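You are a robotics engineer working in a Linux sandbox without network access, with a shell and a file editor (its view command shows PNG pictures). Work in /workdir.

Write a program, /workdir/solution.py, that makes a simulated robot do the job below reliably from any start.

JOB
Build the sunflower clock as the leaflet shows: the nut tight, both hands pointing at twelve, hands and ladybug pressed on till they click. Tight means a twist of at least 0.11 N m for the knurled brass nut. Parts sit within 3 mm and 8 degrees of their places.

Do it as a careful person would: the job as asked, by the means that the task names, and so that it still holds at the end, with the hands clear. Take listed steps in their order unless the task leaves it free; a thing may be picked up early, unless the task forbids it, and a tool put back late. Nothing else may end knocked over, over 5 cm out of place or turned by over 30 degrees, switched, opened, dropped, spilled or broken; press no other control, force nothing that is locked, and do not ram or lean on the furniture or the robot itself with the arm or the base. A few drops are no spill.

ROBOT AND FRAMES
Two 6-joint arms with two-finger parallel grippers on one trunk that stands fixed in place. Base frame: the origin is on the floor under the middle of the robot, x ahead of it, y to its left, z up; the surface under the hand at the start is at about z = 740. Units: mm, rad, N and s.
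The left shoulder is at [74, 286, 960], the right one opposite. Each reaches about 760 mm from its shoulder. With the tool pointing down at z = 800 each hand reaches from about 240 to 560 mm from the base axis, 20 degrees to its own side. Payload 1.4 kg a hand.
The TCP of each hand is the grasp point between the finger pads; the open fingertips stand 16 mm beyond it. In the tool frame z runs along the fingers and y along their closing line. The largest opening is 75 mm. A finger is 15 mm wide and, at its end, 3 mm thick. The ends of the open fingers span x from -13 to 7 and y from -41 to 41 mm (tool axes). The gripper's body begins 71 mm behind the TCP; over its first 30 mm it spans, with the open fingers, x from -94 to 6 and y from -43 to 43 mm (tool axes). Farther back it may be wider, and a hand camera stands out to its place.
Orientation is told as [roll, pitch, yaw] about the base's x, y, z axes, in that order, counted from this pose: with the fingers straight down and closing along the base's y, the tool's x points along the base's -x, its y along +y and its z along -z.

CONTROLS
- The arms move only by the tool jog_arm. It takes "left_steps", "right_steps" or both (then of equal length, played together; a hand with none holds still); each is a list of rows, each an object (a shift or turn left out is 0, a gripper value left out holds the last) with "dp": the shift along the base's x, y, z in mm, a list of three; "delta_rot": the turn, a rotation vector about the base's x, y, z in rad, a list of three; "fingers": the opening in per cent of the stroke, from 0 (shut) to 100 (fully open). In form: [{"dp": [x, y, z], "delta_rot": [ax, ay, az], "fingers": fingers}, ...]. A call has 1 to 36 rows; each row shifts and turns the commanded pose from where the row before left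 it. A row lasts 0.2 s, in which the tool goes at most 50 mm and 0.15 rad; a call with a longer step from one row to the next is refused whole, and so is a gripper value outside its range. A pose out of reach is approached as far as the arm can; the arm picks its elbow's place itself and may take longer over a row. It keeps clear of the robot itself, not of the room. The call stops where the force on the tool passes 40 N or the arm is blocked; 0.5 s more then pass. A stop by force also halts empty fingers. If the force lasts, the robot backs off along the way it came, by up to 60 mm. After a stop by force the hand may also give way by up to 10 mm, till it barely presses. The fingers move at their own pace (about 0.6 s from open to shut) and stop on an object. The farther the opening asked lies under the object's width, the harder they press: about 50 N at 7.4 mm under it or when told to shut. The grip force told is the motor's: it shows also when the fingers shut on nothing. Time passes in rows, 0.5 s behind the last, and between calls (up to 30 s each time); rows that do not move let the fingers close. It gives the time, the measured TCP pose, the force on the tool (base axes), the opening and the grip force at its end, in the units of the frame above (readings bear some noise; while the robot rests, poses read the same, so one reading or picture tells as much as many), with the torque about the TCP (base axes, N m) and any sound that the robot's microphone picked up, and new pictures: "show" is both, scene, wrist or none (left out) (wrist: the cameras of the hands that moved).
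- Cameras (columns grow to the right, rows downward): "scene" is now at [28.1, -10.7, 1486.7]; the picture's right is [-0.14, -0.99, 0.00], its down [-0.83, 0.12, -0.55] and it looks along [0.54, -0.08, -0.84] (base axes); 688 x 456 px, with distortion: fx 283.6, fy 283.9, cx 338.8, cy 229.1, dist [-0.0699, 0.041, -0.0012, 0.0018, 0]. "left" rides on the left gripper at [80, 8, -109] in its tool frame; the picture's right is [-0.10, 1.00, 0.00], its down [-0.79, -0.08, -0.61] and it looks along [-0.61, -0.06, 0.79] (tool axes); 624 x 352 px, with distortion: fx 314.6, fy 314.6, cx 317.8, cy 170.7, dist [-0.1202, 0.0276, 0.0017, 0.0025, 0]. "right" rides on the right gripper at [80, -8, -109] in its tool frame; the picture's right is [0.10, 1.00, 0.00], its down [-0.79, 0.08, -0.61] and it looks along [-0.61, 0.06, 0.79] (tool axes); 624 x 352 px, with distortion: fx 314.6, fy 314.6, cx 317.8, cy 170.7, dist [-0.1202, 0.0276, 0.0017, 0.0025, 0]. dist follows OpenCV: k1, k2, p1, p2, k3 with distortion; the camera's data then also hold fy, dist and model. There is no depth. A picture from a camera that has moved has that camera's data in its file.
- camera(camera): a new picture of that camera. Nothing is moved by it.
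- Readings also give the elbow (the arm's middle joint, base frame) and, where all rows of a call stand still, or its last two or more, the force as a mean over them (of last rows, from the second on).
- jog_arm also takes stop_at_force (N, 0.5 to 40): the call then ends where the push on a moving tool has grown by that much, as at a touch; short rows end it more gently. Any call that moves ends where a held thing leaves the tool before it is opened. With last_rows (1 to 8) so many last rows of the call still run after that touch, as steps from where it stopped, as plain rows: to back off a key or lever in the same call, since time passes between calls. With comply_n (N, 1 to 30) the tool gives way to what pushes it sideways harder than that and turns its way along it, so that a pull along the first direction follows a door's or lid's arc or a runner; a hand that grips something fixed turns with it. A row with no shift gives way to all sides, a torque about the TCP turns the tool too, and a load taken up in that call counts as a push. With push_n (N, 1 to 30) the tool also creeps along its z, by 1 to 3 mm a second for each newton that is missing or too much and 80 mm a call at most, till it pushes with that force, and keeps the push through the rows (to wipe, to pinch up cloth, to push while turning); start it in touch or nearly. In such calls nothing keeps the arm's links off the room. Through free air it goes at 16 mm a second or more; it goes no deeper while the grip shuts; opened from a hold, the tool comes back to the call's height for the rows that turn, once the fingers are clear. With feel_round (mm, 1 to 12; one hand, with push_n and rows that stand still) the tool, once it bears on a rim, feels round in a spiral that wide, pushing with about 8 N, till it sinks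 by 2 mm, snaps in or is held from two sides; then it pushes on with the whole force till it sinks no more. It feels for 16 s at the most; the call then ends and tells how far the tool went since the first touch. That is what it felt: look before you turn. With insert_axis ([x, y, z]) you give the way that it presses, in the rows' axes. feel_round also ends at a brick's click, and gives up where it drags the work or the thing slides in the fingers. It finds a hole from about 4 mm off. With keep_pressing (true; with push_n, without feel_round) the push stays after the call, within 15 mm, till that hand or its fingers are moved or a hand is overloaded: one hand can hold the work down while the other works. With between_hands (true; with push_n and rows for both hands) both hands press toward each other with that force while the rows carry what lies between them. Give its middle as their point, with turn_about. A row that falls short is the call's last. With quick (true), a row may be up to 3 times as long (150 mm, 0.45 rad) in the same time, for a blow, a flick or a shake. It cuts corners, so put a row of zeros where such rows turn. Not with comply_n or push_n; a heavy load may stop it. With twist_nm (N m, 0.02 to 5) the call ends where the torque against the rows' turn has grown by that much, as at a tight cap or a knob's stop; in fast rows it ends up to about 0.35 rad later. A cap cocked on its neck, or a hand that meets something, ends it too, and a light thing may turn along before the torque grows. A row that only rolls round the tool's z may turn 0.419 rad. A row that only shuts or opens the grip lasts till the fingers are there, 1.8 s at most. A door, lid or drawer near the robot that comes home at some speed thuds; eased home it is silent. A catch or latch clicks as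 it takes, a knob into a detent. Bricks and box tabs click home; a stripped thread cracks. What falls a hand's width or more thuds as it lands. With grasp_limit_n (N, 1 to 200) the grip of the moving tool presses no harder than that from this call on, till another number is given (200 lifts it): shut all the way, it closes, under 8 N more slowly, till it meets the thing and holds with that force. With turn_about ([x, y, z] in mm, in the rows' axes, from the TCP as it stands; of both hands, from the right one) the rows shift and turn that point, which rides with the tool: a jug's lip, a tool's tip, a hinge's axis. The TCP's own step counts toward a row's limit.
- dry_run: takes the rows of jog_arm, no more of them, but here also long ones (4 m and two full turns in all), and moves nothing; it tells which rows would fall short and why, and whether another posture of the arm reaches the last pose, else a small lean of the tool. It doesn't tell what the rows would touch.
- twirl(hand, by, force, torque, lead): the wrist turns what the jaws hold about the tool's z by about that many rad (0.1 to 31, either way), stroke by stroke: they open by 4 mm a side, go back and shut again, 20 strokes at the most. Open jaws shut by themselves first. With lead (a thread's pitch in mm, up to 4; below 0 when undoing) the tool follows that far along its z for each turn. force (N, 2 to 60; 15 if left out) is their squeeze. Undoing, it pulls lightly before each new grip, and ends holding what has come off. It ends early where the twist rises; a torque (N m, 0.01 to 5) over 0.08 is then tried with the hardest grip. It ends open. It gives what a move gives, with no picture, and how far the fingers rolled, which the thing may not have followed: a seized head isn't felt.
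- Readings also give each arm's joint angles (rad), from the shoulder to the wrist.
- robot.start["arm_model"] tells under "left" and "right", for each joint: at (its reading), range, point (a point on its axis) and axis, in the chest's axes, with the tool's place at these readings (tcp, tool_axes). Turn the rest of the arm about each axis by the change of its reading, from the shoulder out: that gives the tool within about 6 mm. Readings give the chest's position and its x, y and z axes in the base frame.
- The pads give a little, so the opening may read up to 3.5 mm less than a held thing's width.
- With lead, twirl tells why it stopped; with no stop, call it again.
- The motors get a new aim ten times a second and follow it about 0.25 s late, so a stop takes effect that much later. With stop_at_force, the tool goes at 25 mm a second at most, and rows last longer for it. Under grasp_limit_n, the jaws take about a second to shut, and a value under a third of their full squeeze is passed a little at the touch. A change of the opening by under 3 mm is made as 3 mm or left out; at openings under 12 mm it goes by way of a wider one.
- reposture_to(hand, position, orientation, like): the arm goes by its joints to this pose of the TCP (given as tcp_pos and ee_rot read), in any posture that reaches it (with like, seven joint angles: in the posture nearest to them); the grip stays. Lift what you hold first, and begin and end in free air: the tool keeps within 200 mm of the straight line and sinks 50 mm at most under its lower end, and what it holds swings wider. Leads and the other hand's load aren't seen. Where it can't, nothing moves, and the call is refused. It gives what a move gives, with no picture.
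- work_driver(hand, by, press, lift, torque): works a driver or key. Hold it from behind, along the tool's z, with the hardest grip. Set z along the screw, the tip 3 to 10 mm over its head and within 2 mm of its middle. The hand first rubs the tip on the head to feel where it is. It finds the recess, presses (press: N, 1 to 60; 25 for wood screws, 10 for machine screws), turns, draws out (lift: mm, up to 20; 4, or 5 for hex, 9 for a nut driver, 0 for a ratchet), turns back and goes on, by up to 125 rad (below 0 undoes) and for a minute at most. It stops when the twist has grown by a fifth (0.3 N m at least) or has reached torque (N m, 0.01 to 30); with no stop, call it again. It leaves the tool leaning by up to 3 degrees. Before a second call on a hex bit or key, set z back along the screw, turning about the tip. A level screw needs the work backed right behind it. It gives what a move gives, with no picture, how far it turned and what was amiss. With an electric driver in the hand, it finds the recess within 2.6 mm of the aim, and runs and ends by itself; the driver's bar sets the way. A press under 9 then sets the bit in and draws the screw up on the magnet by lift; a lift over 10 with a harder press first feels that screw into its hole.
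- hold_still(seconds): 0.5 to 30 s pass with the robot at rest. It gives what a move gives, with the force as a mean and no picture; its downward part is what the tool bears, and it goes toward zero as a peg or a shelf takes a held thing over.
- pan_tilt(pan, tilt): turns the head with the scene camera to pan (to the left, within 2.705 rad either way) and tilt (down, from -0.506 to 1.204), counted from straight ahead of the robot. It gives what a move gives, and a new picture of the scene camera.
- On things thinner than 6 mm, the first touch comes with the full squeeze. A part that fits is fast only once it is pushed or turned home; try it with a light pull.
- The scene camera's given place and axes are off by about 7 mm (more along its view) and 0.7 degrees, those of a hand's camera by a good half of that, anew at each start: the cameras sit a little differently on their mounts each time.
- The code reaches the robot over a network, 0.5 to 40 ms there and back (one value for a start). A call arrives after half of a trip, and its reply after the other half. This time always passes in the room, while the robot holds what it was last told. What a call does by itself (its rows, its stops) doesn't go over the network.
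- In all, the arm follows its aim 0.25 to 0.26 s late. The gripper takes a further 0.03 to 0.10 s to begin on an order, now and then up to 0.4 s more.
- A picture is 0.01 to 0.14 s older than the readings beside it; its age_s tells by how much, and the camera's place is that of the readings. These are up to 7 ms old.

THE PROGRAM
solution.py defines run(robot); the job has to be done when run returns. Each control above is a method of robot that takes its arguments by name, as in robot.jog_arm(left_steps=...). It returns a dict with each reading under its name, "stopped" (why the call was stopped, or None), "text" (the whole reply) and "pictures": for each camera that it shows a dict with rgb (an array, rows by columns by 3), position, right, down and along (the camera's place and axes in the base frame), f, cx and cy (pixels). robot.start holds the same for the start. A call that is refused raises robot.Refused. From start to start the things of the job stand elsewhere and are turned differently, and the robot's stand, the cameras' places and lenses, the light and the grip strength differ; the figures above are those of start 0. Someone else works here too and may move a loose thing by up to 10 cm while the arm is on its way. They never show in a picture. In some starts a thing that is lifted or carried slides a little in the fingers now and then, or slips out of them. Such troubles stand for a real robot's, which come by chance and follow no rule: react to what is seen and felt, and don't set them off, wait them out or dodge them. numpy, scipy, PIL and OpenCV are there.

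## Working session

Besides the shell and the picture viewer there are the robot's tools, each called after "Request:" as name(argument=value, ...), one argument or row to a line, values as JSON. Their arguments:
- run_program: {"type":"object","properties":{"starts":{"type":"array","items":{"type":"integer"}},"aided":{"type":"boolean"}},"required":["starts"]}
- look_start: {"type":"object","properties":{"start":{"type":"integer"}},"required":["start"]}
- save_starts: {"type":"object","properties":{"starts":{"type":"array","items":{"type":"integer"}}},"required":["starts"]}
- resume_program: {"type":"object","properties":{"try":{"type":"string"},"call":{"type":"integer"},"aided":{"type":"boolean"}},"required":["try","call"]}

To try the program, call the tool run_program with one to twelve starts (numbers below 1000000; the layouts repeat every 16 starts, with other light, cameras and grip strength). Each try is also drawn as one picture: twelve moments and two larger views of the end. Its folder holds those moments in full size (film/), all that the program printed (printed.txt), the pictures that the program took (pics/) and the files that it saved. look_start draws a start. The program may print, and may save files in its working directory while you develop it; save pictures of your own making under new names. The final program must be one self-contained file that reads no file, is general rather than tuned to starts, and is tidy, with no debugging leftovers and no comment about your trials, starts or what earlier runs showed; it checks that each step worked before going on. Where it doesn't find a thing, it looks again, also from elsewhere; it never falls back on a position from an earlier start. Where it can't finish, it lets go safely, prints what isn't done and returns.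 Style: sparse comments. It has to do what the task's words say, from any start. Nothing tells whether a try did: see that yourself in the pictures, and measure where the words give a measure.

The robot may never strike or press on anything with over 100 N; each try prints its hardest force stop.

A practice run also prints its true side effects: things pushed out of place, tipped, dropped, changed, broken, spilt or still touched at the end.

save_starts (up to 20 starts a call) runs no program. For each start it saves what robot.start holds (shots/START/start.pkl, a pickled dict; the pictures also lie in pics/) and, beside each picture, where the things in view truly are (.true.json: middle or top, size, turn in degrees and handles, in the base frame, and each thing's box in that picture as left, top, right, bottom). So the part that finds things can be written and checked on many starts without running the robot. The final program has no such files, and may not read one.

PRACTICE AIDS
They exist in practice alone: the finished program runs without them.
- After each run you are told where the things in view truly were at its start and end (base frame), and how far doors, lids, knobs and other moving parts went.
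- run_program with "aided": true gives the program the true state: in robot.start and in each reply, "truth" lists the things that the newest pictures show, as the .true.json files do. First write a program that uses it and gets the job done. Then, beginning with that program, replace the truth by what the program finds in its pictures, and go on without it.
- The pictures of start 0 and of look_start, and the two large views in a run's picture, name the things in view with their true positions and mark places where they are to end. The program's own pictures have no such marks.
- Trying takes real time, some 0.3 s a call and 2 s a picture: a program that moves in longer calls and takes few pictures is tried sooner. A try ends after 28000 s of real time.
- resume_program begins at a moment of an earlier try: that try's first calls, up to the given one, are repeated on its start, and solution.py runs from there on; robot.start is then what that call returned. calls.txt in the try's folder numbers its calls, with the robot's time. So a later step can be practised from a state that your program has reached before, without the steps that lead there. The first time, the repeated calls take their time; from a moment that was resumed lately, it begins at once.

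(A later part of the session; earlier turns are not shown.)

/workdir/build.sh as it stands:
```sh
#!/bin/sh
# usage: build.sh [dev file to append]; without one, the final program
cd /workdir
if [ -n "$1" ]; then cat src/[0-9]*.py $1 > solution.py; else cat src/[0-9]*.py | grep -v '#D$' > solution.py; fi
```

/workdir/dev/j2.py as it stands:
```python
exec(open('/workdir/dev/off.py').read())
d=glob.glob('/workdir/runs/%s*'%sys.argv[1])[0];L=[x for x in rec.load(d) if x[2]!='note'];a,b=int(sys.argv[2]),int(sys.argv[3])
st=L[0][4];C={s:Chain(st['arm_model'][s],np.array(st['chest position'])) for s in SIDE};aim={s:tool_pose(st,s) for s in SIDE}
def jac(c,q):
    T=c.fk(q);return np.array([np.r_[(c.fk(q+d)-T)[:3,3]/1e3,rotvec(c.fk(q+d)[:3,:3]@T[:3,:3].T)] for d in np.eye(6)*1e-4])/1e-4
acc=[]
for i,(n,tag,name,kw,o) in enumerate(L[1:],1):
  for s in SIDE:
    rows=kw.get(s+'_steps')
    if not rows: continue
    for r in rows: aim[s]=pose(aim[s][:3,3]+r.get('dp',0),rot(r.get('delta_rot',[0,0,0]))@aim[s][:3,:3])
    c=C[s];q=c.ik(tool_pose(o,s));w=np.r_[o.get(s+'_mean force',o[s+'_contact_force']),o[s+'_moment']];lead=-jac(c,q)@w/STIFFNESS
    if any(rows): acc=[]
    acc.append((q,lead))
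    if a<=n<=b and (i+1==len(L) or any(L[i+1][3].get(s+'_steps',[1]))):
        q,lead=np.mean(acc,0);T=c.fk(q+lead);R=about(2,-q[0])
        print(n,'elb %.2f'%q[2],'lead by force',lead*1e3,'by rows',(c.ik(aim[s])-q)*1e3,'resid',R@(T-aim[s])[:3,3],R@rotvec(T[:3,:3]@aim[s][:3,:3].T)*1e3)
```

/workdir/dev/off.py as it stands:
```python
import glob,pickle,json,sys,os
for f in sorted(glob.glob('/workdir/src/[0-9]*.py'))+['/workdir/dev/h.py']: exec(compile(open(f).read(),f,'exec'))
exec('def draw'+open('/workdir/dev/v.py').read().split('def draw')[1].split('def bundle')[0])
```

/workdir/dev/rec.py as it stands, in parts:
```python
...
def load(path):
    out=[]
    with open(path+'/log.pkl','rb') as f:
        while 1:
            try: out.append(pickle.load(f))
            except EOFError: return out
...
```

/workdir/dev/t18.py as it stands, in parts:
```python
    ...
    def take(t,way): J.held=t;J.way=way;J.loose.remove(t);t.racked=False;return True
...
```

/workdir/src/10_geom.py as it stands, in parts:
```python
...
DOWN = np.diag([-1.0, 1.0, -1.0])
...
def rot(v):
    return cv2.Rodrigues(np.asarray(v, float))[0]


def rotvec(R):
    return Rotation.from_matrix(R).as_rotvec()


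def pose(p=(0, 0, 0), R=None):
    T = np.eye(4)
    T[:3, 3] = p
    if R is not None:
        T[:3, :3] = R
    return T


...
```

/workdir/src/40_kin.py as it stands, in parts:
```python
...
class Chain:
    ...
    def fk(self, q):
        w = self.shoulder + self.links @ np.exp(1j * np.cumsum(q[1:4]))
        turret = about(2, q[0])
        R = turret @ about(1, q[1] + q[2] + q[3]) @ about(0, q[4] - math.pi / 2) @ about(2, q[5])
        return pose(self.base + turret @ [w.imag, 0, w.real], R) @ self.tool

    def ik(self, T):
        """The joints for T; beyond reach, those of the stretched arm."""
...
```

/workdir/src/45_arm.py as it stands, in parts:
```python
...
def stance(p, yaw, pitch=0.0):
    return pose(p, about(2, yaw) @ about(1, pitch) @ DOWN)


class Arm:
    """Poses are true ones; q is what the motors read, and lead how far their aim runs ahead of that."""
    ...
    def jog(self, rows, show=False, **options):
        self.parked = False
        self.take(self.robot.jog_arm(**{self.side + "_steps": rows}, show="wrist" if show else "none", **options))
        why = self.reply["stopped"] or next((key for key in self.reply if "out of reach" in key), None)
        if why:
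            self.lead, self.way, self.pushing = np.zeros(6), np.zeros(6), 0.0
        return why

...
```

```bash
cd /workdir && cat src/20_vision.py src/25_hand.py src/35_find.py
```

```text
# ---------------------------------------------------------------- pictures

def ramp(x, a, b):
    return np.clip((x - a) / (b - a), 0, 1)


def band(x, a, b, c, d):
    return ramp(x, a, b) * ramp(x, d, c)


# Membership in a colour class by hue, saturation and value (the table's value is 1).
COLOURS = {
    "green": lambda h, s, v: band(h, 72, 88, 150, 170) * ramp(s, 0.2, 0.45) * ramp(v, 0.05, 0.12),
    "leaf": lambda h, s, v: band(h, 66, 78, 112, 125) * ramp(s, 0.3, 0.6) * ramp(v, 0.15, 0.3),
    "yellow": lambda h, s, v: band(h, 30, 38, 62, 75) * ramp(s, 0.35, 0.65) * ramp(v, 0.3, 0.5),
    "orange": lambda h, s, v: band(h, 4, 11, 30, 42) * ramp(s, 0.35, 0.65) * ramp(v, 0.3, 0.5),
    "red": lambda h, s, v: band(h, -30, -15, 10, 22) * ramp(s, 0.35, 0.6) * ramp(v, 0.25, 0.45),
    "wood": lambda h, s, v: band(h, 10, 22, 55, 80) * ramp(s, 0.1, 0.22) * ramp(v, 0.3, 0.55),
    "brass": lambda h, s, v: band(h, 15, 25, 58, 70) * ramp(s, 0.6, 0.8) * ramp(v, 0.2, 0.35),
    "pin": lambda h, s, v: band(h, 10, 20, 60, 76) * ramp(s, 0.4, 0.65),
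    "brown": lambda h, s, v: band(h, -25, -8, 35, 50) * ramp(s, 0.18, 0.42) * ramp(v, 1.35, 1.0),
    "white": lambda h, s, v: ramp(s, 0.38, 0.18) * ramp(v, 0.6, 1.0),
    "black": lambda h, s, v: ramp(v, 0.75, 0.4),
    "bright": lambda h, s, v: ramp(s, 0.3, 0.18) * ramp(v, 1.2, 1.4),
    "table": lambda h, s, v: ramp(s, 0.3, 0.18) * band(v, 0.4, 0.6, 1.25, 1.45),
}


class View:
    """A picture with its lens and the camera's pose T in the room."""

    def __init__(self, pic, T=None):
        self.K = np.array([[pic["f"], 0, pic["cx"]], [0, pic["fy"], pic["cy"]], [0, 0, 1]])
        self.dist = np.array(pic["dist"], float)
        given = pose(pic["position"], np.array([pic["right"], pic["down"], pic["along"]]).T)
        self.T = given if T is None else T
        self.raw = pic["rgb"]
        self.size = np.array(self.raw.shape[1::-1])
        rgb = self.raw.astype(np.float32)
        few = rgb[::3, ::3].reshape(-1, 3)
        top = few.max(1)
        grey = (top - few.min(1) < 0.24 * top) & (top > 70) & (top < 225)
        table = np.median(few[grey], axis=0) if grey.sum() > 300 else np.array([135.0, 132.0, 128.0])
        self.rgb = cv2.GaussianBlur(rgb / table.astype(np.float32), (0, 0), 0.6)
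        h, self.s, self.v = cv2.split(cv2.cvtColor(self.rgb, cv2.COLOR_RGB2HSV))
        self.h = np.where(h > 270, h - 360, h)
        self.maps, self.hand = {}, []

    def colour(self, name):
        if name not in self.maps:
            self.maps[name] = COLOURS[name](self.h, self.s, self.v).astype(np.float32)
        return self.maps[name]

    def pixels(self, X):
        """Pixels of points given in the camera's frame."""
        k1, k2, p1, p2, k3 = self.dist
        z = np.maximum(X[..., 2], 1.0)
        x, y = np.clip(X[..., 0] / z, -3, 3), np.clip(X[..., 1] / z, -3, 3)
        r = x * x + y * y
        g = 1 + r * (k1 + r * (k2 + r * k3))
        u = x * g + 2 * p1 * x * y + p2 * (r + 2 * x * x)
        w = y * g + 2 * p2 * x * y + p1 * (r + 2 * y * y)
        return np.stack([u * self.K[0, 0] + self.K[0, 2], w * self.K[1, 1] + self.K[1, 2]], -1)

    def project(self, P):
        return self.pixels(apply(inv(self.T), P))

    def rays(self, uv):
        """Directions in the camera's frame, with a depth of 1."""
        uv = np.asarray(uv, float).reshape(-1, 1, 2)
        xy = cv2.undistortPointsIter(uv, self.K, self.dist, None, None, (1, 12, 0)).reshape(-1, 2)
        return np.c_[xy, np.ones(len(xy))]

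    def onto(self, uv, z):
        d = self.rays(uv) @ self.T[:3, :3].T
        return self.T[:3, 3] + d * ((z - self.T[2, 3]) / np.minimum(d[:, 2], -1e-3))[:, None]

    def masked(self):
        """Where the camera's own gripper fills the picture."""
        mask = np.zeros(self.v.shape, np.uint8)
        for shape, T in self.hand:
            X = apply(T, shape.points)
            for k in range(len(shape.colours)):
                mine = X[(shape.solid == k) & (np.hypot(X[:, 0], X[:, 1]) < 1.7 * X[:, 2])]
                if len(mine):
                    cv2.fillConvexPoly(mask, cv2.convexHull(self.pixels(mine).round().astype(np.int32)), 1)
        return cv2.dilate(mask, np.ones((7, 7), np.uint8))

    def within(self, uv, margin=0):
        return ((uv >= margin) & (uv <= self.size - 1 - margin)).all(-1)


def sample(image, uv):
    uv = uv.astype(np.float32)
    return cv2.remap(image, uv[..., 0], uv[..., 1], cv2.INTER_LINEAR, borderMode=cv2.BORDER_REPLICATE)


class Shape:
    """Solids as (colour, rings from bottom to top), and holes as (colour, outline, colour inside)."""

    def __init__(self, solids, holes=(), step=2.0):
        self.colours = [c for c, _ in solids]
        self.corners = np.vstack([r for _, rings in solids for r in rings])
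        self.blocks = [np.vstack(rings) for _, rings in solids]
        self.rims = [rim for _, rim, _ in holes]
        self.radius, self.top = np.linalg.norm(self.corners[:, :2], axis=1).max(), self.corners[:, 2].max()
        self.middle = (self.blocks[0].max(0) + self.blocks[0].min(0)) / 2
        self.bound = np.linalg.norm(self.corners - self.middle, axis=1).max()
        self.planes, self.balls, edges = [], [], []
        for k, (_, rings) in enumerate(solids):
            pts = np.vstack(rings)
            eq = ConvexHull(pts).equations
            self.planes.append(eq[np.unique(eq.round(3), axis=0, return_index=True)[1]])
            mid = (pts.max(0) + pts.min(0)) / 2
            self.balls.append((mid, np.linalg.norm(pts - mid, axis=1).max()))
            nxt = [np.roll(r, -1, 0) for r in rings]
            sides = [unit(np.cross(b1 - a0, b0 - a1) * -1) for a0, a1, b0, b1 in zip(rings, nxt, rings[1:], nxt[1:])]
            sides = [s * np.sign((s * (r - r.mean(0))).sum()) for s, r in zip(sides, rings)]
            caps = [np.tile(unit(np.cross(r, n).sum(0)) * sign, (len(r), 1))
                    for r, n, sign in ((rings[0], nxt[0], -1), (rings[-1], nxt[-1], 1))]
            faces = [caps[0]] + sides + [caps[1]]
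            for i, r in enumerate(rings):
                edges += [(*e, k, -1) for e in zip(r, nxt[i], faces[i], faces[i + 1])]
            for i, s in enumerate(sides):
                edges += [(*e, k, -1) for e in zip(rings[i], rings[i + 1], np.roll(s, 1, 0), s)]
        self.walls, self.starts = np.vstack(self.planes), np.cumsum([0] + [len(p) for p in self.planes[:-1]])
        self.holes = [(c, inner) for c, _, inner in holes]
        for j, (_, rim, _) in enumerate(holes):
            nxt = np.roll(rim, -1, 0)
            up = unit(np.cross(rim, nxt).sum(0))
            edges += [(a, b, up, np.cross(up, unit(b - a)), -1, j) for a, b in zip(rim, nxt)]
        a, b, n1, n2, solid, hole = (np.array(x) for x in zip(*edges))
        self.a, self.b = a, b
        count = np.maximum(1, np.round(np.linalg.norm(b - a, axis=1) / step)).astype(int)
        self.edge = np.repeat(np.arange(len(a)), count)
        self.t = np.concatenate([(np.arange(n) + 0.5) / n for n in count])[:, None]
        e = self.edge
        self.points = a[e] + (b - a)[e] * self.t
        self.along = unit(b - a)[e]
        self.weight = np.minimum(1.0, np.linalg.norm(b - a, axis=1) / step)[e]
        self.n1, self.n2, self.solid, self.hole = n1[e], n2[e], solid[e], hole[e]


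def cast(rays, things, skip=None):
    """Depth and colour of what rays from the camera meet first; things are (shape, pose in the camera)."""
    depth = np.full(len(rays), np.inf)
    colour = np.full(len(rays), "", dtype="U8")
    length = (rays * rays).sum(1)
    for i, (shape, T) in enumerate(things):
        m = apply(T, shape.middle)
        if (m @ m - (rays @ m) ** 2 / length).min() > shape.bound ** 2:
            continue
        o, d = inv(T)[:3, 3], rays @ T[:3, :3]
        for k, (eq, (mid, radius)) in enumerate(zip(shape.planes, shape.balls)):
            m = mid - o
            near = m @ m - (d @ m) ** 2 / length < radius ** 2
            if i == 0 and skip is not None:
                near &= skip != k
            idx = np.flatnonzero(near)
            if not len(idx):
                continue
            slope = d[idx] @ eq[:, :3].T
            t = -(eq[:, :3] @ o + eq[:, 3]) / np.where(np.abs(slope) < 1e-9, 1e-9, slope)
            enter = np.where(slope < -1e-9, t, -np.inf).max(1)
            leave = np.where(slope >= -1e-9, t, np.inf).min(1)
            hit = (enter < leave) & (enter > 0) & (enter < depth[idx])
            depth[idx[hit]] = enter[hit]
            colour[idx[hit]] = shape.colours[k]
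    return depth, colour


def outline(view, shape, T, others, margin=2.5):
    """Visible outline samples of a shape at T (camera frame): indices, outward normals, colours within and without."""
    sight = inv(T)[:3, 3] - shape.points
    f1, f2 = (shape.n1 * sight).sum(1), (shape.n2 * sight).sum(1)
    idx = np.flatnonzero(np.where(shape.hole < 0, f1 * f2 < 0, f1 > 0.25 * np.linalg.norm(sight, axis=1)))
    X = apply(T, shape.points[idx])
    uv = view.pixels(X)
    keep = view.within(uv, 4) & (X[:, 2] > 20)
    idx, X, uv = idx[keep], X[keep], uv[keep]
    if not len(idx):
        return idx, uv, np.array([], "U8"), np.array([], "U8"), np.zeros(0)
    tangent = view.pixels(X + 0.5 * shape.along[idx] @ T[:3, :3].T) - uv
    span = np.linalg.norm(tangent, axis=1)
    normal = unit(np.c_[tangent[:, 1], -tangent[:, 0]])
    hole = shape.hole[idx]
    out = np.where(hole[:, None] < 0, shape.n1[idx] + shape.n2[idx], shape.n2[idx])
    normal *= np.sign(((view.pixels(X + 0.5 * out @ T[:3, :3].T) - uv) * normal).sum(1))[:, None]
    inner = np.array([shape.colours[s] if h < 0 else shape.holes[h][0] for s, h in zip(shape.solid[idx], hole)], "U8")
    things = [(shape, T)] + list(others)
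    skip = shape.solid[idx]
    depth, colour = cast(view.rays(np.r_[uv - margin * normal, uv + margin * normal]), things, np.r_[skip, skip])
    (d_in, d_out), (c_in, outer) = np.split(depth, 2), np.split(colour, 2)
    slack = X[:, 2] - 2.5 * margin * X[:, 2] / view.K[0, 0]
    outer = np.where(hole < 0, outer, np.array([shape.holes[h][1] if h >= 0 else "" for h in hole], "U8"))
    keep = ((d_in > slack) | ((c_in == inner) & (hole < 0))) & (d_out > slack) & (outer != inner)
    weight = shape.weight[idx] * np.minimum(1.0, span * 2 * X[:, 2] / view.K[0, 0]) ** 2
    return idx[keep], normal[keep], inner[keep], outer[keep], weight[keep]


def edges_near(view, uv, normal, inner, outer, reach):
    """Offset along each normal to the nearest edge with the right colour within, and its strength."""
    s = np.arange(-reach - 3, reach + 3.01, 0.5)
    grid = uv[:, None] + s[None, :, None] * normal[:, None]
    member = np.zeros(grid.shape[:2], np.float32)
    for name in set(inner):
        rows = inner == name
        member[rows] = sample(view.colour(name), grid[rows])
    rgb = sample(view.rgb, grid)
    dark = outer == "hole"
    member[dark] = rgb[dark].max(2) / np.maximum(rgb[dark].max((1, 2)), 0.2)[:, None]
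    drop = (member[:, 2:-10] + member[:, 4:-8] - member[:, 8:-4] - member[:, 10:-2]) / 2
    k = (drop * np.exp(-0.25 * (s[6:-6] / reach) ** 2)).argmax(1)
    n = np.arange(len(uv))
    strength, k = drop[n, k], k + 6
    within, without = rgb[n, k - 5], rgb[n, k + 5]
    # Judged across the part's own colour, its shading doesn't shift the edge.
    own = unit(within)
    vivid = ~dark & ~np.isin(inner, ("black", "brown", "white")) & ~np.isin(outer, ("black", "brown"))
    axis = without - within
    axis -= own * (own * axis).sum(1, keepdims=True) * np.where(vivid & (inner != "wood"), 0.85, 0.0)[:, None]
    line = (rgb * unit(axis)[:, None]).sum(2)
    slope = np.pad(line[:, 2:] - line[:, :-2], ((0, 0), (1, 1)))
    window = k[:, None] + np.arange(-4, 5)
    j = window[n, slope[n[:, None], window].argmax(1)]
    a, b, c = slope[n, j - 1], slope[n, j], slope[n, j + 1]
    offset = s[j] + 0.5 * np.clip(0.5 * (a - c) / np.minimum(a - 2 * b + c, -1e-6), -1, 1)
    return offset, ramp(strength, 0.15, 0.5) * ramp(b, 0.01, 0.04)


class Fit:
    def __init__(self, T, share, count):
        self.T, self.share, self.count = T, share, count

    def good(self, share=0.6, count=20):
        return self.share >= share and self.count >= count


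def fit(view, parts, T, sigma, others=(), reaches=(8, 5, 3, 2, 2)):
    """Refines the pose T (camera frame) of a group of (shape, pose in the group) on its outlines.

    sigma is the doubt about the prior pose, in the group's own axes. Others may hide parts of it."""
    prior = T
    firm = 1 / np.asarray(sigma, float) ** 2
    share, count, P, drawn = 0.0, 0, None, None
    for reach in reaches:
        if P is None or np.abs(view.pixels(apply(T, P)) - drawn).mean() > 1.0:
            found = []
            for i, (shape, at) in enumerate(parts):
                rest = [(s, T @ a) for j, (s, a) in enumerate(parts) if j != i] + list(others)
                idx, normal, inner, outer, weight = outline(view, shape, T @ at, rest)
                found.append((apply(at, shape.points[idx]), normal, inner, outer, weight))
            P, normal, inner, outer, weight = (np.concatenate(x) for x in zip(*found))
            if len(P) < 6:
                return Fit(T, 0.0, 0)
            drawn = view.pixels(apply(T, P))
        uv = view.pixels(apply(T, P))
        offset, strength = edges_near(view, uv, normal, inner, outer, reach)
        goal = (uv * normal).sum(1) + offset
        for scale in np.maximum(0.5, reach * np.array([0.6, 0.4, 0.25, 0.2])):
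            here = (view.pixels(apply(T, P)) * normal).sum(1)
            J = np.stack([((view.pixels(apply(T @ twist(d), P)) * normal).sum(1) - here) / d.sum()
                          for d in np.diag([1e-2] * 3 + [1e-4] * 3)], 1)
            miss = goal - here
            w = weight * strength / (1 + (miss / scale) ** 2) ** 2 / max(1.0, scale) ** 2
            H = J.T @ (J * w[:, None])
            T = T @ twist(np.linalg.solve(H + np.diag(firm), J.T @ (w * miss) - firm * untwist(inv(prior) @ T)))
        agree = weight * (np.abs(miss) < 1.2) * (strength > 0.3)
        share, count = agree.sum() / weight.sum(), agree.sum()
    return Fit(T, share, count)


def refine(view, parts, T, sigma, others=(), reaches=(8, 5, 3, 2, 2)):
    """As fit, with all poses in the room and the camera's own gripper in the way."""
    eye = inv(view.T)
    found = fit(view, parts, eye @ T, sigma, view.hand + [(s, eye @ U) for s, U in others], reaches)
    found.T = view.T @ found.T
    return found


def gap(points, things):
    """The least distance of points from things, given as (shape, pose); at most 30."""
    least = 30.0
    for shape, T in things:
        P = (points - T[:3, 3]) @ T[:3, :3]
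        P = P[(np.hypot(P[:, 0], P[:, 1]) < shape.radius + least) & (P[:, 2] < shape.top + least)]
        if len(P):
            out = P @ shape.walls[:, :3].T + shape.walls[:, 3]
            least = min(least, np.maximum.reduceat(out, shape.starts, axis=1).min())
    return least


# ---------------------------------------------------------------- the gripper

SIDE = {"right": 1, "left": -1}
TIP = 16.0
# Sections of a finger: z, rear x, front x, inner y, outer y.
FINGER_END = [(-30, -46.5, 7, 2.3, 15.5), (-9.5, -26.8, 7, 0.6, 7.1), (TIP, -5.2, 7, 0, 2.75)]
FINGER_ROOTS = ([(-60.9, -66, 7, 1.7, 25.1), (-52.7, -60, 7, 1.7, 25.1)],
                [(-68.6, -66, 5.6, 2.7, 24.5), (-47.7, -56, 5.6, 2.7, 24.4)])


@functools.lru_cache(maxsize=None)
def gripper(side, width):
    def span(x0, x1, y0, y1, sign):
        return rect(x0, x1, *sorted((sign * (width / 2 + y0), sign * (width / 2 + y1))))

    solids = [("black", prism(rect(-94, -0.9, -37.8, 37.8), -100, -68.9))]
    for sign, root, front in zip((SIDE[side], -SIDE[side]), FINGER_ROOTS, (-20, 5.7)):
        rings = [ring(span(*s[1:], sign), s[0]) for s in root + FINGER_END]
        solids += [("black", rings[:4]), ("black", rings[3:]),
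                   ("black", prism(span(-94, front, -35, 20, sign), -72, -61.7))]
    return Shape(solids)


@functools.lru_cache(maxsize=None)
def gripper_points(side, width):
    """Points on the gripper and its camera, dense on the fingers' ends."""
    P = gripper(side, width).points
    box = np.array(list(itertools.product((-21, 0, 21), (-21, 0, 21), (-23, 0))))
    camera = box @ rot([0, -0.657, 0]).T + [80, -8 * SIDE[side], -109]
    return np.vstack([P[P[:, 2] > -25][::2], P[P[:, 2] <= -25][::9], camera])


# ---------------------------------------------------------------- finding things

def overhead(view, z, box, mm):
    """The pixels of a grid on the plane z (rows along y), and which of them show it."""
    x, y = np.meshgrid(np.arange(box[0], box[1], mm), np.arange(box[2], box[3], mm))
    X = apply(inv(view.T), np.stack([x, y, np.full(x.shape, float(z))], -1))
    uv = view.pixels(X)
    known = view.within(uv) & (np.hypot(X[..., 0], X[..., 1]) < 1.7 * X[..., 2])
    if view.hand:
        known &= sample(view.masked, uv) == 0
    return uv, known


def stencil(parts, mm, yaw):
    """Weights for each colour that a group shows from above, and for a band around it; its origin is in the middle."""
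    blocks = [(c, apply(T, b)) for s, T in parts for c, b in zip(s.colours, s.blocks)]
    blocks += [("hole", apply(T, rim) + UP * 0.1) for s, T in parts for rim in s.rims]
    skirt = 0.35 * min(parts[0][0].top, 22) + mm
    n = math.ceil((max(np.linalg.norm(b[:, :2], axis=1).max() for _, b in blocks) + skirt + 8) / mm)
    names = sorted({c for c, _ in blocks})
    fine = np.zeros((6 * n + 3,) * 2, np.uint8)
    for c, b in sorted(blocks, key=lambda block: block[1][:, 2].max()):
        points = ((turned(b[:, :2], yaw) / mm + n) * 3 + 1).round().astype(np.int32)
        cv2.fillConvexPoly(fine, cv2.convexHull(points), names.index(c) + 1)
    away = cv2.distanceTransform((fine == 0).astype(np.uint8), cv2.DIST_L2, 3) * mm / 3

    def coarse(mask):
        return cv2.resize(mask.astype(np.float32), (2 * n + 1,) * 2, interpolation=cv2.INTER_AREA)

    masks = {c: coarse(fine == k + 1) for k, c in enumerate(names) if c != "hole"}
    masks = {c: m for c, m in masks.items() if m.sum() > 0.03 * (fine > 0).sum() / 9}
    area, band_ = sum(m.sum() for m in masks.values()), coarse((away > skirt) & (away < skirt + 7))
    return {c: m / area for c, m in masks.items()}, band_ / band_.sum()


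def spot(view, parts, z, box, most=1, bare=True, least=0.55):
    """Rough poses of a group that lies at the height z within box, with bare table around it or not."""
    main = parts[0][0]
    size = max(norm(T[:2, 3]) + s.radius for s, T in parts)
    mm = 4.0 if size > 70 else 2.5 if size > 30 else 1.5
    wide = np.array(box) + np.array([-1, 1, -1, 1]) * (size + 20)
    uv, known = overhead(view, z + 1.2 * main.middle[2], wide, mm)

    @functools.lru_cache(maxsize=None)
    def layer(colour):
        return np.where(known, sample(view.colour({"white": "bright"}.get(colour, colour)), uv), np.float32(0.4))

    rest = layer("table") if bare else 1 - layer(main.colours[0])
    count = 1 if main in (SHAPES["dial"], SHAPES["nut"]) else 72 if size > 150 else 24 if size > 30 else 12
    best, which = np.zeros_like(rest), np.zeros_like(rest)
    for yaw in np.arange(count) * 2 * math.pi / count:
        inside, outside = stencil(parts, mm, yaw)
        score = sum(cv2.filter2D(layer(c), -1, m) for c, m in inside.items()) * cv2.filter2D(rest, -1, outside)
        which[score > best] = yaw
        best = np.maximum(best, score)
    found = []
    while len(found) < most and best.max() > least:
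        row, col = np.unravel_index(best.argmax(), best.shape)
        T = flat(wide[0] + col * mm, wide[2] + row * mm, z, which[row, col])
        cv2.circle(best, (int(col), int(row)), int(0.4 * main.radius / mm), 0, -1)
        apart = all(norm(apply(T, main.middle) - apply(U, main.middle)) > 0.55 * main.radius for U in found)
        if apart and box[0] <= T[0, 3] <= box[1] and box[2] <= T[1, 3] <= box[3]:
            found.append(T)
    return found


def around(T, reach):
    return T[0, 3] - reach, T[0, 3] + reach, T[1, 3] - reach, T[1, 3] + reach


@functools.lru_cache(maxsize=None)
def numerals():
    image = np.zeros((640, 640), np.uint8)
    for hour in range(1, 13):
        (w, h), _ = cv2.getTextSize(str(hour), cv2.FONT_HERSHEY_SIMPLEX, 2.3, 10)
        x, y = 320 + 252 * math.sin(hour * math.pi / 6), 320 - 252 * math.cos(hour * math.pi / 6)
        cv2.putText(image, str(hour), (round(x - w / 2), round(y + h / 2 - 3)), cv2.FONT_HERSHEY_SIMPLEX, 2.3, 255, 10)
    return cv2.GaussianBlur(image.astype(np.float32), (0, 0), 3)


def dial_heading(view, T):
    """The dial's pose with x toward its twelve, and how far that reading leads the next best."""
    a, r = np.meshgrid(np.arange(360) * math.pi / 180, np.arange(52.0, 75.0))
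    P = np.stack([r * np.cos(a), r * np.sin(a), np.full(a.shape, 5.0)], -1)
    uv = view.project(apply(T, P))
    known = view.within(uv) & ((sample(view.masked, uv) == 0) if view.hand else True)
    if known.mean() < 0.3:
        return T, 0.0
    seen = sample(view.rgb[..., 2], uv)
    seen = (seen - seen[known].mean()) * known
    model = sample(numerals(), 319.5 - 4 * P[..., 1::-1])
    model -= model.mean()
    rolled = [np.roll(model, k, 1) * known for k in range(360)]
    match = np.array([(m * seen).sum() / (norm(m) * norm(seen) + 1e-9) for m in rolled])
    k = int(match.argmax())
    rival = np.roll(match, -k)[15:-15].max()
    return T @ flat(0, 0, 0, math.radians(k)), match[k] - rival


def find_leaflet(view):
    """The leaflet as a wedge that leans back from its foot, or None."""
    box, mm = (450, 1300, -800, 800), 4.0
    uv, known = overhead(view, TABLE, box, mm)
    bright = known & (sample(view.colour("bright"), uv) > 0.5)
    bright = cv2.morphologyEx(bright.astype(np.uint8), cv2.MORPH_CLOSE, np.ones((5, 5), np.uint8))
    for contour in sorted(cv2.findContours(bright, cv2.RETR_EXTERNAL, cv2.CHAIN_APPROX_NONE)[0], key=len)[:-4:-1]:
        hull = cv2.approxPolyDP(cv2.convexHull(contour), 3, True)[:, 0] * mm + box[::2]
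        for a, b in zip(hull, np.roll(hull, -1, 0)):
            mid, along = (a + b) / 2, a - b
            if 330 < along[1] < 520 and abs(along[0]) < 0.5 * along[1] and mid[0] < 900 and abs(mid[1]) < 500:
                return flat(*mid, TABLE, math.atan2(-along[0], along[1]))
    return None
```

```bash
cd /workdir && cat runs/022*/log.txt; ls runs; python dev/j2.py 021_start4 20 75 | cut -c1-220
```

```text
ask [0 0 0 0 0 0] moved [0 0 0 0 2 0] +[0 0 0 0 0 0] lead [ 1 -1  2 -1  0  1]
ask [ 495  573 -348 -225  -12  493] moved [ 491  565 -345 -216  -12  491] +[ 2  0 -2  0  0  0] +[0 0 0 0 0 0] +[0 0 0 0 0 0] lead [  3   7   1 -10   0   3]
ask [  0 -60  70 -10   0   0] moved [  0 -38  59  -9   0   0] +[0 2 0 0 0 0] +[0 0 0 0 0 0] +[0 0 0 0 0 0] lead [  3 -17  12 -11   0   3]
ask [  0  60 -70  10   0   0] moved [  0  36 -52   0   0   0] +[ 0 -1  0  0  0  0] +[0 0 0 0 0 0] +[0 0 0 0 0 0] lead [ 3  8 -6 -1  0  3]
ask [ 0  0 40  0  0  0] moved [ 0  0 36 -5 -2  0] +[0 0 0 0 2 0] +[0 1 0 0 0 0] +[0 0 0 0 0 0] lead [ 3  7 -2  4  0  3]
ask [  0   0 -40   0   0   0] moved [  0   4 -36   2  -2   1] +[0 2 0 0 0 0] +[0 0 0 0 0 0] +[0 0 0 0 0 0] lead [ 3  1 -6  2  2  2]
ask [  0 -40   0   0   0   0] moved [  0 -18  -5   5   2   2] +[0 0 0 0 0 0] +[0 0 0 0 0 0] +[0 0 0 0 0 0] lead [  3 -21  -1  -3   0   0]
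ask [ 0 40  0  0  0  0] moved [ 0  5  3 -3  0  0] +[0 0 0 0 0 0] +[0 0 0 0 0 0] +[0 0 0 0 0 0] lead [ 3 14 -4  0  0  0]
ask [ 0  0  0 20  0  0] moved [ 0  4  0 14 -2  0] +[0 0 0 0 0 0] +[0 0 0 0 0 0] +[0 0 0 0 0 0] lead [ 3 10 -4  6  2  0]
ask [  0   0   0 -20   0   0] moved [  0   3  -3 -11   0   0] +[0 0 0 0 0 0] +[0 0 0 0 0 0] +[0 0 0 0 0 0] lead [ 3  7 -1 -3  2  0]
ask [ 0  0  0  0 20  0] moved [ 0  0  1 -7 16 -2] +[0 0 0 0 0 0] +[0 0 0 0 0 0] +[0 0 0 0 0 0] lead [ 3  7 -2  4  6  2]
ask [  0   0   0   0 -20   0] moved [  1   2   2   2 -14   0] +[ 0 -2  0  2  0  0] +[0 0 0 0 0 0] +[0 2 0 0 0 0] lead [ 2  5 -4  0  0  2]
ask [20  0  0  0  0  0] moved [18  0 -2 -2  0  2] +[0 0 0 0 0 0] +[0 0 0 0 0 0] +[0 0 0 0 0 0] lead [ 4  5 -2  2  0  0]
ask [-20   0   0   0   0   0] moved [-11   0   2   3   0   0] +[0 0 0 0 0 0] +[ 0  0 -2  0  0  0] +[0 0 0 0 0 0] lead [-5  5 -2 -1  0  0]
ask [   0  490 -900  410    0    0] moved [  -2  457 -844  381    0   -2] +[ 0 -1  0 -2  0  0] +[0 0 0 0 0 0] +[ 0  1 -2  0  0  0] lead [ -3  38 -55  30   0   2]
ask [  0 -60  70 -10   0   0] moved [ 0 -6 17 17  0  0] +[0 0 0 0 0 0] +[0 0 0 0 0 0] +[0 0 0 0 0 0] lead [ -3 -16  -2   3   0   2]
ask [  0  60 -70  10   0   0] moved [ -1  17 -50   4   0   0] +[ 0  0  0 -2  0  0] +[0 0 0 0 0 0] +[0 0 0 0 0 0] lead [ -2  27 -22  11   0   2]
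ask [ 0  0 40  0  0  0] moved [ 0 21  7 18  0  2] +[0 0 0 0 0 0] +[0 0 0 0 0 0] +[0 0 0 0 0 0] lead [-2  6 11 -7  0  0]
ask [  0   0 -40   0   0   0] moved [ -2   7 -21 -13  -2  -2] +[0 0 0 0 2 0] +[0 0 0 0 0 0] +[0 0 0 0 0 0] lead [ 0 -1 -8  6  0  2]
ask [  0 -40   0   0   0   0] moved [  2 -21 -16  11   0   0] +[0 0 0 0 0 0] +[0 0 0 0 0 0] +[0 0 0 0 0 0] lead [ -2 -20   8  -5   0   2]
ask [ 0 40  0  0  0  0] moved [ 0  7  4  0 -2  0] +[-2  2  0  0  0  0] +[0 0 0 0 0 0] +[0 0 0 0 0 0] lead [ 0 11  4 -5  2  2]
ask [ 0  0  0 20  0  0] moved [ 2  8  0 19  0  0] +[-2  0  0  2  0  0] +[0 0 0 0 0 0] +[0 0 0 0 0 0] lead [ 0  3  4 -6  2  2]
ask [  0   0   0 -20   0   0] moved [  0   2   3 -21   0  -1] +[ 0 -2  0 -2  0  0] +[0 0 0 0 0 0] +[0 0 0 0 0 0] lead [ 0  3  1 -3  2  3]
ask [ 0  0  0  0 20  0] moved [ 0  0  2 -5 16  0] +[0 0 0 0 0 0] +[0 0 0 0 0 0] +[0 0 1 0 0 0] lead [ 0  3 -2  2  6  3]
ask [  0   0   0   0 -20   0] moved [  0   4 -19  12  -7   1] +[ 0  0  0  0  0 -1] +[0 0 0 0 0 0] +[0 0 0 0 0 0] lead [  0  -1  17 -10  -7   3]
ask [20  0  0  0  0  0] moved [ 14   5 -17  11  -4   3] +[0 0 0 0 0 0] +[0 0 0 0 0 0] +[0 0 0 0 0 0] lead [  6  -6  34 -21  -3   0]
ask [-20   0   0   0   0   0] moved [ -9  -2  21 -13   0  -2] +[0 0 0 0 0 0] +[0 0 0 0 0 0] +[0 0 0 2 0 0] lead [ -5  -4  13 -10  -3   2]
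002_start1
003_start5
004_start4
005_start4
006_start4
007_start4
008_start4
009_start4
010_start4
011_start4
012_start4
013_start4
014_start4
015_start4
016_start4
017_start4
018_start16
018_start17
018_start18
018_start19
019_start20
020_start20
021_start10
021_start4
022_start4
20 elb 1.14 lead by force [-0.4  6.8  8.3 39.9  4.5 -6.3] by rows [-0.   3.4 -6.5 10.   1.9  3.9] resid [-12.9  -1.   -3. ] [-2.3 48.4  9.9]
21 elb 1.07 lead by force [ -4.1  -7.   -5.4 -11.9  10.   -1.3] by rows [ -1.6 -16.6  -2.6   0.5  -1.2   4.3] resid [ 2.4 -3.2 -4.1] [-11.3  -5.5   2.8]
22 elb 1.05 lead by force [ 0.9 -7.4 -0.7 31.6 -6.3 -2. ] by rows [ -2.   -7.5 -19.3   8.2  -0.8   3.9] resid [-11.    2.   -2.9] [ 5.5 42.1  8.8]
23 elb 0.76 lead by force [ -1.6  -8.  -13.2 -94.8  -0.9  19.7] by rows [ 2.8  5.4  5.3 -6.9  4.7  8.5] resid [28.  -1.5 14.2] [   6.2 -120.2  -15.4]
24 elb 0.85 lead by force [  4.3  -3.4  -9.4 -76.1 -15.1  16. ] by rows [  1.3  21.8 -10.    3.8  -8.6  -2. ] resid [24.1  2.5 14.7] [   7.5 -104.7  -14.7]
25 elb 0.82 lead by force [ -3.7  -0.8  -7.5 -71.8   8.7  11.5] by rows [ 4.3 14.9 -6.4 -5.1 -8.1 -3.6] resid [20.5 -7.2  9. ] [-16.2 -83.7 -23.6]
26 elb 0.81 lead by force [  0.9   3.3  -2.  -35.1  -0.7   0.5] by rows [ 4.  10.8  1.1 -4.2 -4.   1.2] resid [ 9.9 -2.1  4.9] [ -3.2 -41.4  -2.4]
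27 elb 0.83 lead by force [  3.1   3.7  10.7  87.7  -8.  -16.4] by rows [ -1.5  -2.9 -21.3  13.6  -5.4   5.7] resid [-28.6   3.1 -11. ] [  4.  112.8  26.5]
28 elb 0.84 lead by force [-2.4  4.4  3.4 10.3  8.6 -1.5] by rows [  3.3  24.4 -17.3   7.3  -1.3   0.3] resid [-3.  -4.6  4.2] [-9.9  3.8 -3.8]
29 elb 0.83 lead by force [  0.   -8.8  -7.1 -25.3  -3.7   0.5] by rows [ 1.9 10.  -9.  -0.2  6.5  2.7] resid [ 8.5  0.8 10. ] [ 10.2 -41.9   0.6]
30 elb 0.82 lead by force [-6.6 -2.2  0.1 11.3 15.2 -2.3] by rows [ 3.1 10.9 -3.8 -2.   2.8  4. ] resid [-2.  -7.1  4.9] [-12.5   4.3  -3.5]
31 elb 0.81 lead by force [   2.9  -10.4  -15.9 -106.9  -13.3   11. ] by rows [-0.  11.2 -5.1 -2.3  3.6  2.8] resid [31.5  4.3 18.8] [  17.7 -137.1   -4. ]
32 elb 0.86 lead by force [  5.7  43.4  21.  -11.1  18.2  -2.4] by rows [-0.1 42.  13.2 -5.3 15.4  3.5] resid [-1.7  2.6 -2.7] [-2.6  3.4 11.9]
33 elb 0.85 lead by force [   0.7   -8.   -17.3 -127.9   -6.4   23.6] by rows [-0.7 13.3 -3.7 -2.7  0.8  3.7] resid [37.9  1.6 19.7] [   8.7 -159.7  -17.9]
34 elb 0.85 lead by force [ 5.2 -5.  -0.  25.  -8.8 -6.2] by rows [  5.9  -2.2 -21.4  20.7   2.8   5.7] resid [-7.   1.7 -3.7] [11.7 22.9 10.9]
35 elb 0.87 lead by force [-5.  21.1 17.2 61.3 22.1 -7.3] by rows [-1.5 21.  -1.4  8.4 -1.9  5.2] resid [-18.9  -5.5  -5.3] [-22.8  71.8  10.8]
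36 elb 0.87 lead by force [  2.9  30.4  25.7  99.6   6.3 -18.1] by rows [-0.3 21.3  3.4 13.5  6.1  1. ] resid [-30.3   1.9  -8.5] [  1.8 117.7  22.3]
37 elb 0.86 lead by force [ -0.9  -8.1 -10.2 -58.8  -2.8   9. ] by rows [  3.1   7.1 -11.8  11.6   2.2   3.3] resid [19.6 -1.3  8.9] [  5.2 -83.9  -9.5]
38 elb 0.85 lead by force [  1.7  -2.2  -6.7 -52.9 -10.5   8.9] by rows [ 2.9  6.8 -0.5  7.4  0.5  3.2] resid [18.2  1.1  7.9] [ 11.3 -75.4  -6.7]
39 elb 0.77 lead by force [ -1.4 -12.3  -8.  -17.2  -4.    2.3] by rows [  2.6 -16.1  -4.9   3.5  -6.2   0.3] resid [ 5.5 -2.5 -0.9] [ -2.2 -20.1  -5.9]
40 elb 1.00 lead by force [ 0.3 -3.5  5.6 66.8  0.   4.8] by rows [  3.2 -18.2  10.3 -11.   -2.6  -2.7] resid [-19.5  -1.6  -8. ] [ -0.7  88.6 -10.8]
41 elb 1.00 lead by force [  1.4  -5.  -10.7 -74.6  -2.2  -7.4] by rows [ -0.4   6.    1.9 -15.5   0.1  -0.6] resid [19.9  1.1 12.4] [ -0.2 -83.6   8.9]
42 elb 1.01 lead by force [-5.3  8.3 13.1 77.8 16.   2.4] by rows [ 2.1  8.5 10.  -7.9  2.8  5.1] resid [-21.7  -6.1  -3.1] [-13.3  88.2  -8.4]
43 elb 1.02 lead by force [-0.8 22.5 13.1 20.1 -2.4  1. ] by rows [-4.7 11.7 -1.3 10.2  0.6  3.6] resid [-9.3  2.4 -9.6] [ 2.2 34.7  7.2]
44 elb 1.01 lead by force [ -2.8   1.5  -4.9 -46.4   2.   -3.3] by rows [-4.5 10.4  3.9 -2.1 -2.9  5. ] resid [15.4 -0.3  8.8] [ -7.5 -63.    7.9]
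45 elb 1.71 lead by force [ -0.1   3.4   0.4 -13.8  -0.2  -5. ] by rows [  0.3   9.2  11.9 -14.1  -9.   -2.1] resid [ 5.2 -1.7  4.8] [ -9.1 -17.9   1.3]
46 elb 1.75 lead by force [ 3.8  5.1  3.3  1.2 -9.6 -1.6] by rows [  7.5  10.5   8.7 -13.    3.2  -3.5] resid [-0.5  0.7  3.2] [12.9  4.  -4.2]
47 elb 1.75 lead by force [ -0.2  -1.6  -7.  -40.5  -2.2  -8.5] by rows [  5.   -2.    8.1 -14.8   5.5   4.9] resid [12.6 -1.   4.1] [  5.9 -44.5   8.5]
48 elb 1.75 lead by force [ 0.5  1.2  0.5 -1.6 -4.  -0. ] by rows [ 3.5  1.2  2.6 -9.1  7.9  9.1] resid [-0.7  0.7  0.5] [10.7  2.8  7.2]
49 elb 1.75 lead by force [-0.4 -4.3 -3.8 -8.   0.1 -0.9] by rows [ 2.4 -0.6  5.6  1.4  4.2  4.1] resid [ 6.8 -0.5  3.8] [  3.5 -24.    2.4]
50 elb 1.77 lead by force [ 0.  18.3 14.8 35.5  3.   4.7] by rows [-2.9 15.9 12.9 -6.5  4.8  0.6] resid [-11.8   1.5  -1.3] [ 2.1 47.7 -0.8]
51 elb 1.77 lead by force [ 1.1 19.  12.5 18.1 -1.   6. ] by rows [-0.1 12.9 14.7 -0.8  4.2  0.2] resid [-5.2  1.4 -1.8] [ 5.6 24.6 -4. ]
52 elb 1.77 lead by force [-0.6 14.9 12.7 33.7  7.6  4.1] by rows [ 3.6  1.9  3.1 -0.7  1.   1.6] resid [-14.8  -2.8  -7.1] [-6.5 57.6 -7.1]
53 elb 1.77 lead by force [ 0.6  5.3  4.6 12.1 -0.8  1.1] by rows [ 3.4  0.6  3.4 -3.8  0.4  4.6] resid [-5.1 -1.  -2.2] [ 0.8 20.9  0.7]
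54 elb 1.72 lead by force [ 0.5 -5.9 -0.9 18.9  1.1  3.6] by rows [  0.7 -18.8  -0.5  -0.5  -2.3   1.5] resid [-6.6 -0.6 -5.1] [-3.2 32.6 -2.5]
55 elb 1.88 lead by force [-2.4  0.3  4.9 35.4 12.6  0.1] by rows [ -5.3 -16.7  10.7   1.1   6.3   4.7] resid [-6.7 -0.6 -0.7] [-6.  45.7  7.6]
56 elb 1.24 lead by force [ -1.    0.3  -3.9 -33.8   2.2   4.8] by rows [ -1.9  18.1 -11.1   0.9   6.3   9. ] resid [8.2 1.  6.3] [  3.6 -44.7   5.5]
57 elb 1.22 lead by force [-1.7 -1.2  1.4 18.4  4.5 -6.4] by rows [ -4.2 -19.2   6.8  -1.2  -5.2  -5.7] resid [-4.7 -0.6 -5.8] [-9.6 32.1  1.9]
58 elb 1.16 lead by force [  4.8  -5.9 -10.9 -65.4 -15.5 -11.1] by rows [-4.1  8.3  2.  -7.8 -2.5 -3.3] resid [19.7  6.3 11.3] [ 11.4 -85.9  18.8]
59 elb 1.04 lead by force [  0.4  -1.2  -6.  -46.9   3.   -2.9] by rows [-0.4  1.8 11.7 -4.7  6.3  4.1] resid [15.8  0.7  4.8] [  2.9 -62.6   8. ]
60 elb 1.26 lead by force [-0.4  1.5  3.7 22.3 -1.9  0.6] by rows [ 0.3  0.7  8.3 -5.5 -3.8 -5. ] resid [-5.5 -0.5  1.3] [-1.8 24.  -6.3]
61 elb 1.27 lead by force [-0.9 -1.7  4.4 42.5  5.5  6.8] by rows [-4.3  7.  11.8 -9.6  4.9  1.9] resid [-8.2  1.6  6.4] [-0.4 35.9 -1.6]
62 elb 1.29 lead by force [  1.1   3.1  -0.9 -22.2  -7.4  -1.9] by rows [ 4.4 11.   1.8 -2.4 -2.   2.6] resid [ 7.4 -0.7  3.5] [  5.3 -30.3   1.4]
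63 elb 1.28 lead by force [  1.7   6.    1.6 -10.9  -6.6  -2. ] by rows [ 1.6  9.8  3.7 -3.1 -2.   1.7] resid [3.5 0.7 1.8] [  4.5 -13.7   4.1]
64 elb 1.26 lead by force [ 2.2 -3.9 -2.3  0.8 -3.8  4.4] by rows [  2.6 -25.9   0.1   1.1  -2.6   9.8] resid [-2.3 -0.1 -8.9] [ 0.9 19.5  5.1]
65 elb 1.29 lead by force [  0.6  -1.1  -3.8 -25.4  -7.    1.9] by rows [ 6.4  9.5  7.5 -0.8 -4.6  6.8] resid [11.4 -2.3  6.7] [  2.3 -46.4  -0.7]
66 elb 1.29 lead by force [ 1.1  1.3  6.7 47.9 -4.7  8.7] by rows [  4.2 -13.3   7.5  -1.2   7.9   1.9] resid [-14.2   0.9  -5.6] [12.6 62.7 -9.5]
67 elb 1.29 lead by force [ 1.1  0.4  4.8 36.9 -4.3 10.2] by rows [ 3.4 -9.6  1.2  1.6 11.3  1.7] resid [-11.6   1.8  -5.1] [ 15.9  48.7 -10.1]
68 elb 1.29 lead by force [  1.7  -1.7  -2.8 -14.1  -4.4  -1.6] by rows [  2.7 -13.4   6.3  -0.9   5.3   1.3] resid [ 4.4  1.1 -3.5] [  9.5 -10.5   2.5]
69 elb 1.32 lead by force [  2.5  23.   14.6  21.4 -15.9   1.4] by rows [ -1.5  11.9   9.8  -3.7 -11.7  -5.8] resid [-10.    2.6  -5.1] [ 4.3 40.9 -3.2]
70 elb 1.32 lead by force [  1.5  10.9   3.7 -17.3  -9.1  -3.1] by rows [  1.6   3.9  12.8 -10.7 -10.    1.3] resid [ 3.6 -0.3 -1.1] [-1.1 -8.6  4.2]
71 elb 1.32 lead by force [ 1.6  0.2  7.6 59.4 -8.9  9.6] by rows [ 3.8 -9.4  3.7 -0.3 -1.8  1.3] resid [-17.8   0.4  -3.7] [  7.1  73.  -10.3]
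72 elb 1.32 lead by force [-0.5  0.4  7.6 56.3 -2.1  9.9] by rows [ 4.  -8.9  1.9  1.  -1.8  1.5] resid [-17.4  -1.7  -3.8] [  0.3  70.  -12.9]
73 elb 1.27 lead by force [ 2.4 -5.3 -0.6 21.4 -5.   8.5] by rows [  1.5 -16.9  -2.7   1.8  -1.1  -0.1] resid [-7.2  1.2 -5.3] [ 4.2 33.2 -7.5]
74 elb 2.20 lead by force [-1.7  1.2  9.3 55.6  2.4  8.2] by rows [  3.4 -11.1  10.4 -12.5   4.8   5.2] resid [-17.7  -0.7  -0.4] [ 2.5 79.3 -8. ]
75 elb 2.34 lead by force [-1.   3.4  2.6 -1.6  0.5  0.8] by rows [ 2.5  8.6  6.2 -8.2  5.3 -1.4] resid [0.7 0.  1.6] [ 4.8 -2.2 -5.6]
```

```bash
cd /workdir && grep -l feel_round runs/*/calls.txt dev/*.py 2>/dev/null; cat dev/off.py; python - <<'E'
import pickle
s=pickle.load(open('shots/4/start.pkl','rb'))
m=s['arm_model']['right']
for k in m: print(k,m[k])
E
cat > dev/e3.py <<'E'
np.set_printoptions(precision=1,suppress=True,linewidth=200)
def log(*a): pass
def snapshot(j): pass
def run(robot):
    A=Arm(robot,'right');f=open('log.txt','w')
    aim=[A.chain.fk(A.q)]
    def P(*a): print(*a,file=f,flush=True)
    def rows(R,**kw):
        for r in R: aim[0]=pose(aim[0][:3,3]+r.get('dp',0),rot(r.get('delta_rot',[0,0,0]))@aim[0][:3,:3])
        t=A.reply['t'];A.jog(R,**kw);return A.reply['t']-t
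    def lead(): return ((A.chain.ik(aim[0])-A.q)*1e3).round().astype(int)
    def goto(T,n=10):
        Q=A.chain.ik(aim[0]);D=A.chain.ik(T)-Q;R=[];a=aim[0]
        for k in range(1,n+1):
            T=A.chain.fk(Q+D*k/n);R.append({'dp':(T-a)[:3,3].tolist(),'delta_rot':rotvec(T[:3,:3]@a[:3,:3].T).tolist()});a=T
        rows(R)
    def series(name,R,n,**kw):
        out=[];t=0
        for k in range(n):
            t=rows(R(k) if callable(R) else R,**kw);out.append(lead())
        out=np.array(out);P(name,'dt %.2f'%t,' | '.join(' '.join('%d'%v for v in out[:,j]) for j in (0,1,2,3,4)))
    for r in (465,400):
        goto(stance((74+r-14,-286,845),0));P('at',r,A.q,lead())
        series('tiny y',[{'dp':[0,0.02,0]}],5)
        series('tiny y x5',[{'dp':[0,0.02,0]}]*5,3)
        series('z -1.5',[{'dp':[0,0,-1.5]}],12)
        series('y +1',[{'dp':[0,1,0]}],8)
        series('y -1',[{'dp':[0,-1,0]}],8)
        series('x -0.7',[{'dp':[-0.7,0,0]}],10)
        series('x +0.7',[{'dp':[0.7,0,0]}],10)
        series('y +-9',lambda k:[{'dp':[0,4.5*(-1)**k,0]}]*2,6)
        series('y +-9 slow',lambda k:[{'dp':[0,1.5*(-1)**k,0]}]*6,4)
        series('y +-9 tail',lambda k:[{'dp':[0,4.5*(-1)**k,0]}]*2+[{'dp':[0,0.02,0]}]*4,4)
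        series('z +-20',lambda k:[{'dp':[0,0,10*(-1)**k]}]*2,6)
        series('z +-20 slow',lambda k:[{'dp':[0,0,2.5*(-1)**k]}]*8,4)
        out=[]
        for k in range(4):
            T=pose((0,9*(-1)**k,0))@aim[0];t=A.reply['t']
            e=Rotation.from_matrix(T[:3,:3]@DOWN.T).as_euler('xyz')
            try:
                A.take(robot.reposture_to(hand='right',position=T[:3,3].tolist(),orientation=e.tolist(),like=A.reply['right_joint angles']));aim[0]=T
                P('reposture',lead(),'dt %.2f'%(A.reply['t']-t))
            except robot.Refused as x: P('refused',x)
E
./build.sh dev/e3.py
```

```text
import glob,pickle,json,sys,os
for f in sorted(glob.glob('/workdir/src/[0-9]*.py'))+['/workdir/dev/h.py']: exec(compile(open(f).read(),f,'exec'))
exec('def draw'+open('/workdir/dev/v.py').read().split('def draw')[1].split('def bundle')[0])
at [-0.49602, 0.1035, 0.0, 1.80799, 1.23028, 1.58197, -0.49428]
range [[-2.58309, 3.01942], [-1.53589, 2.05949], [0.0, 0.0], [0.03491, 3.05433], [-1.53589, 1.53589], [0.03491, 3.10669], [-2.05949, 2.05949]]
point [[60.0, -300.0, -40.9], [77.6, -309.5, 0.0], [77.6, -309.5, 0.0], [101.6, -322.5, 262.6], [322.3, -441.9, 237.3], [357.0, -460.7, 163.3], [322.1, -442.3, 128.0]]
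axis [[0.0, 0.0, 1.0], [0.4759, 0.8795, 0.0], [0.0, 0.0, 0.0], [0.4759, 0.8795, 0.0], [0.4759, 0.8795, 0.0], [-0.8795, 0.4759, 0.0001], [-0.0054, -0.0097, -0.9999]]
slides [False, False, False, False, False, False, False]
tcp [277.4, -443.5, -2.7]
tool_axes [[-1.0, 0.0018, 0.0053], [0.0017, 1.0, -0.0097], [-0.0054, -0.0097, -0.9999]]
```

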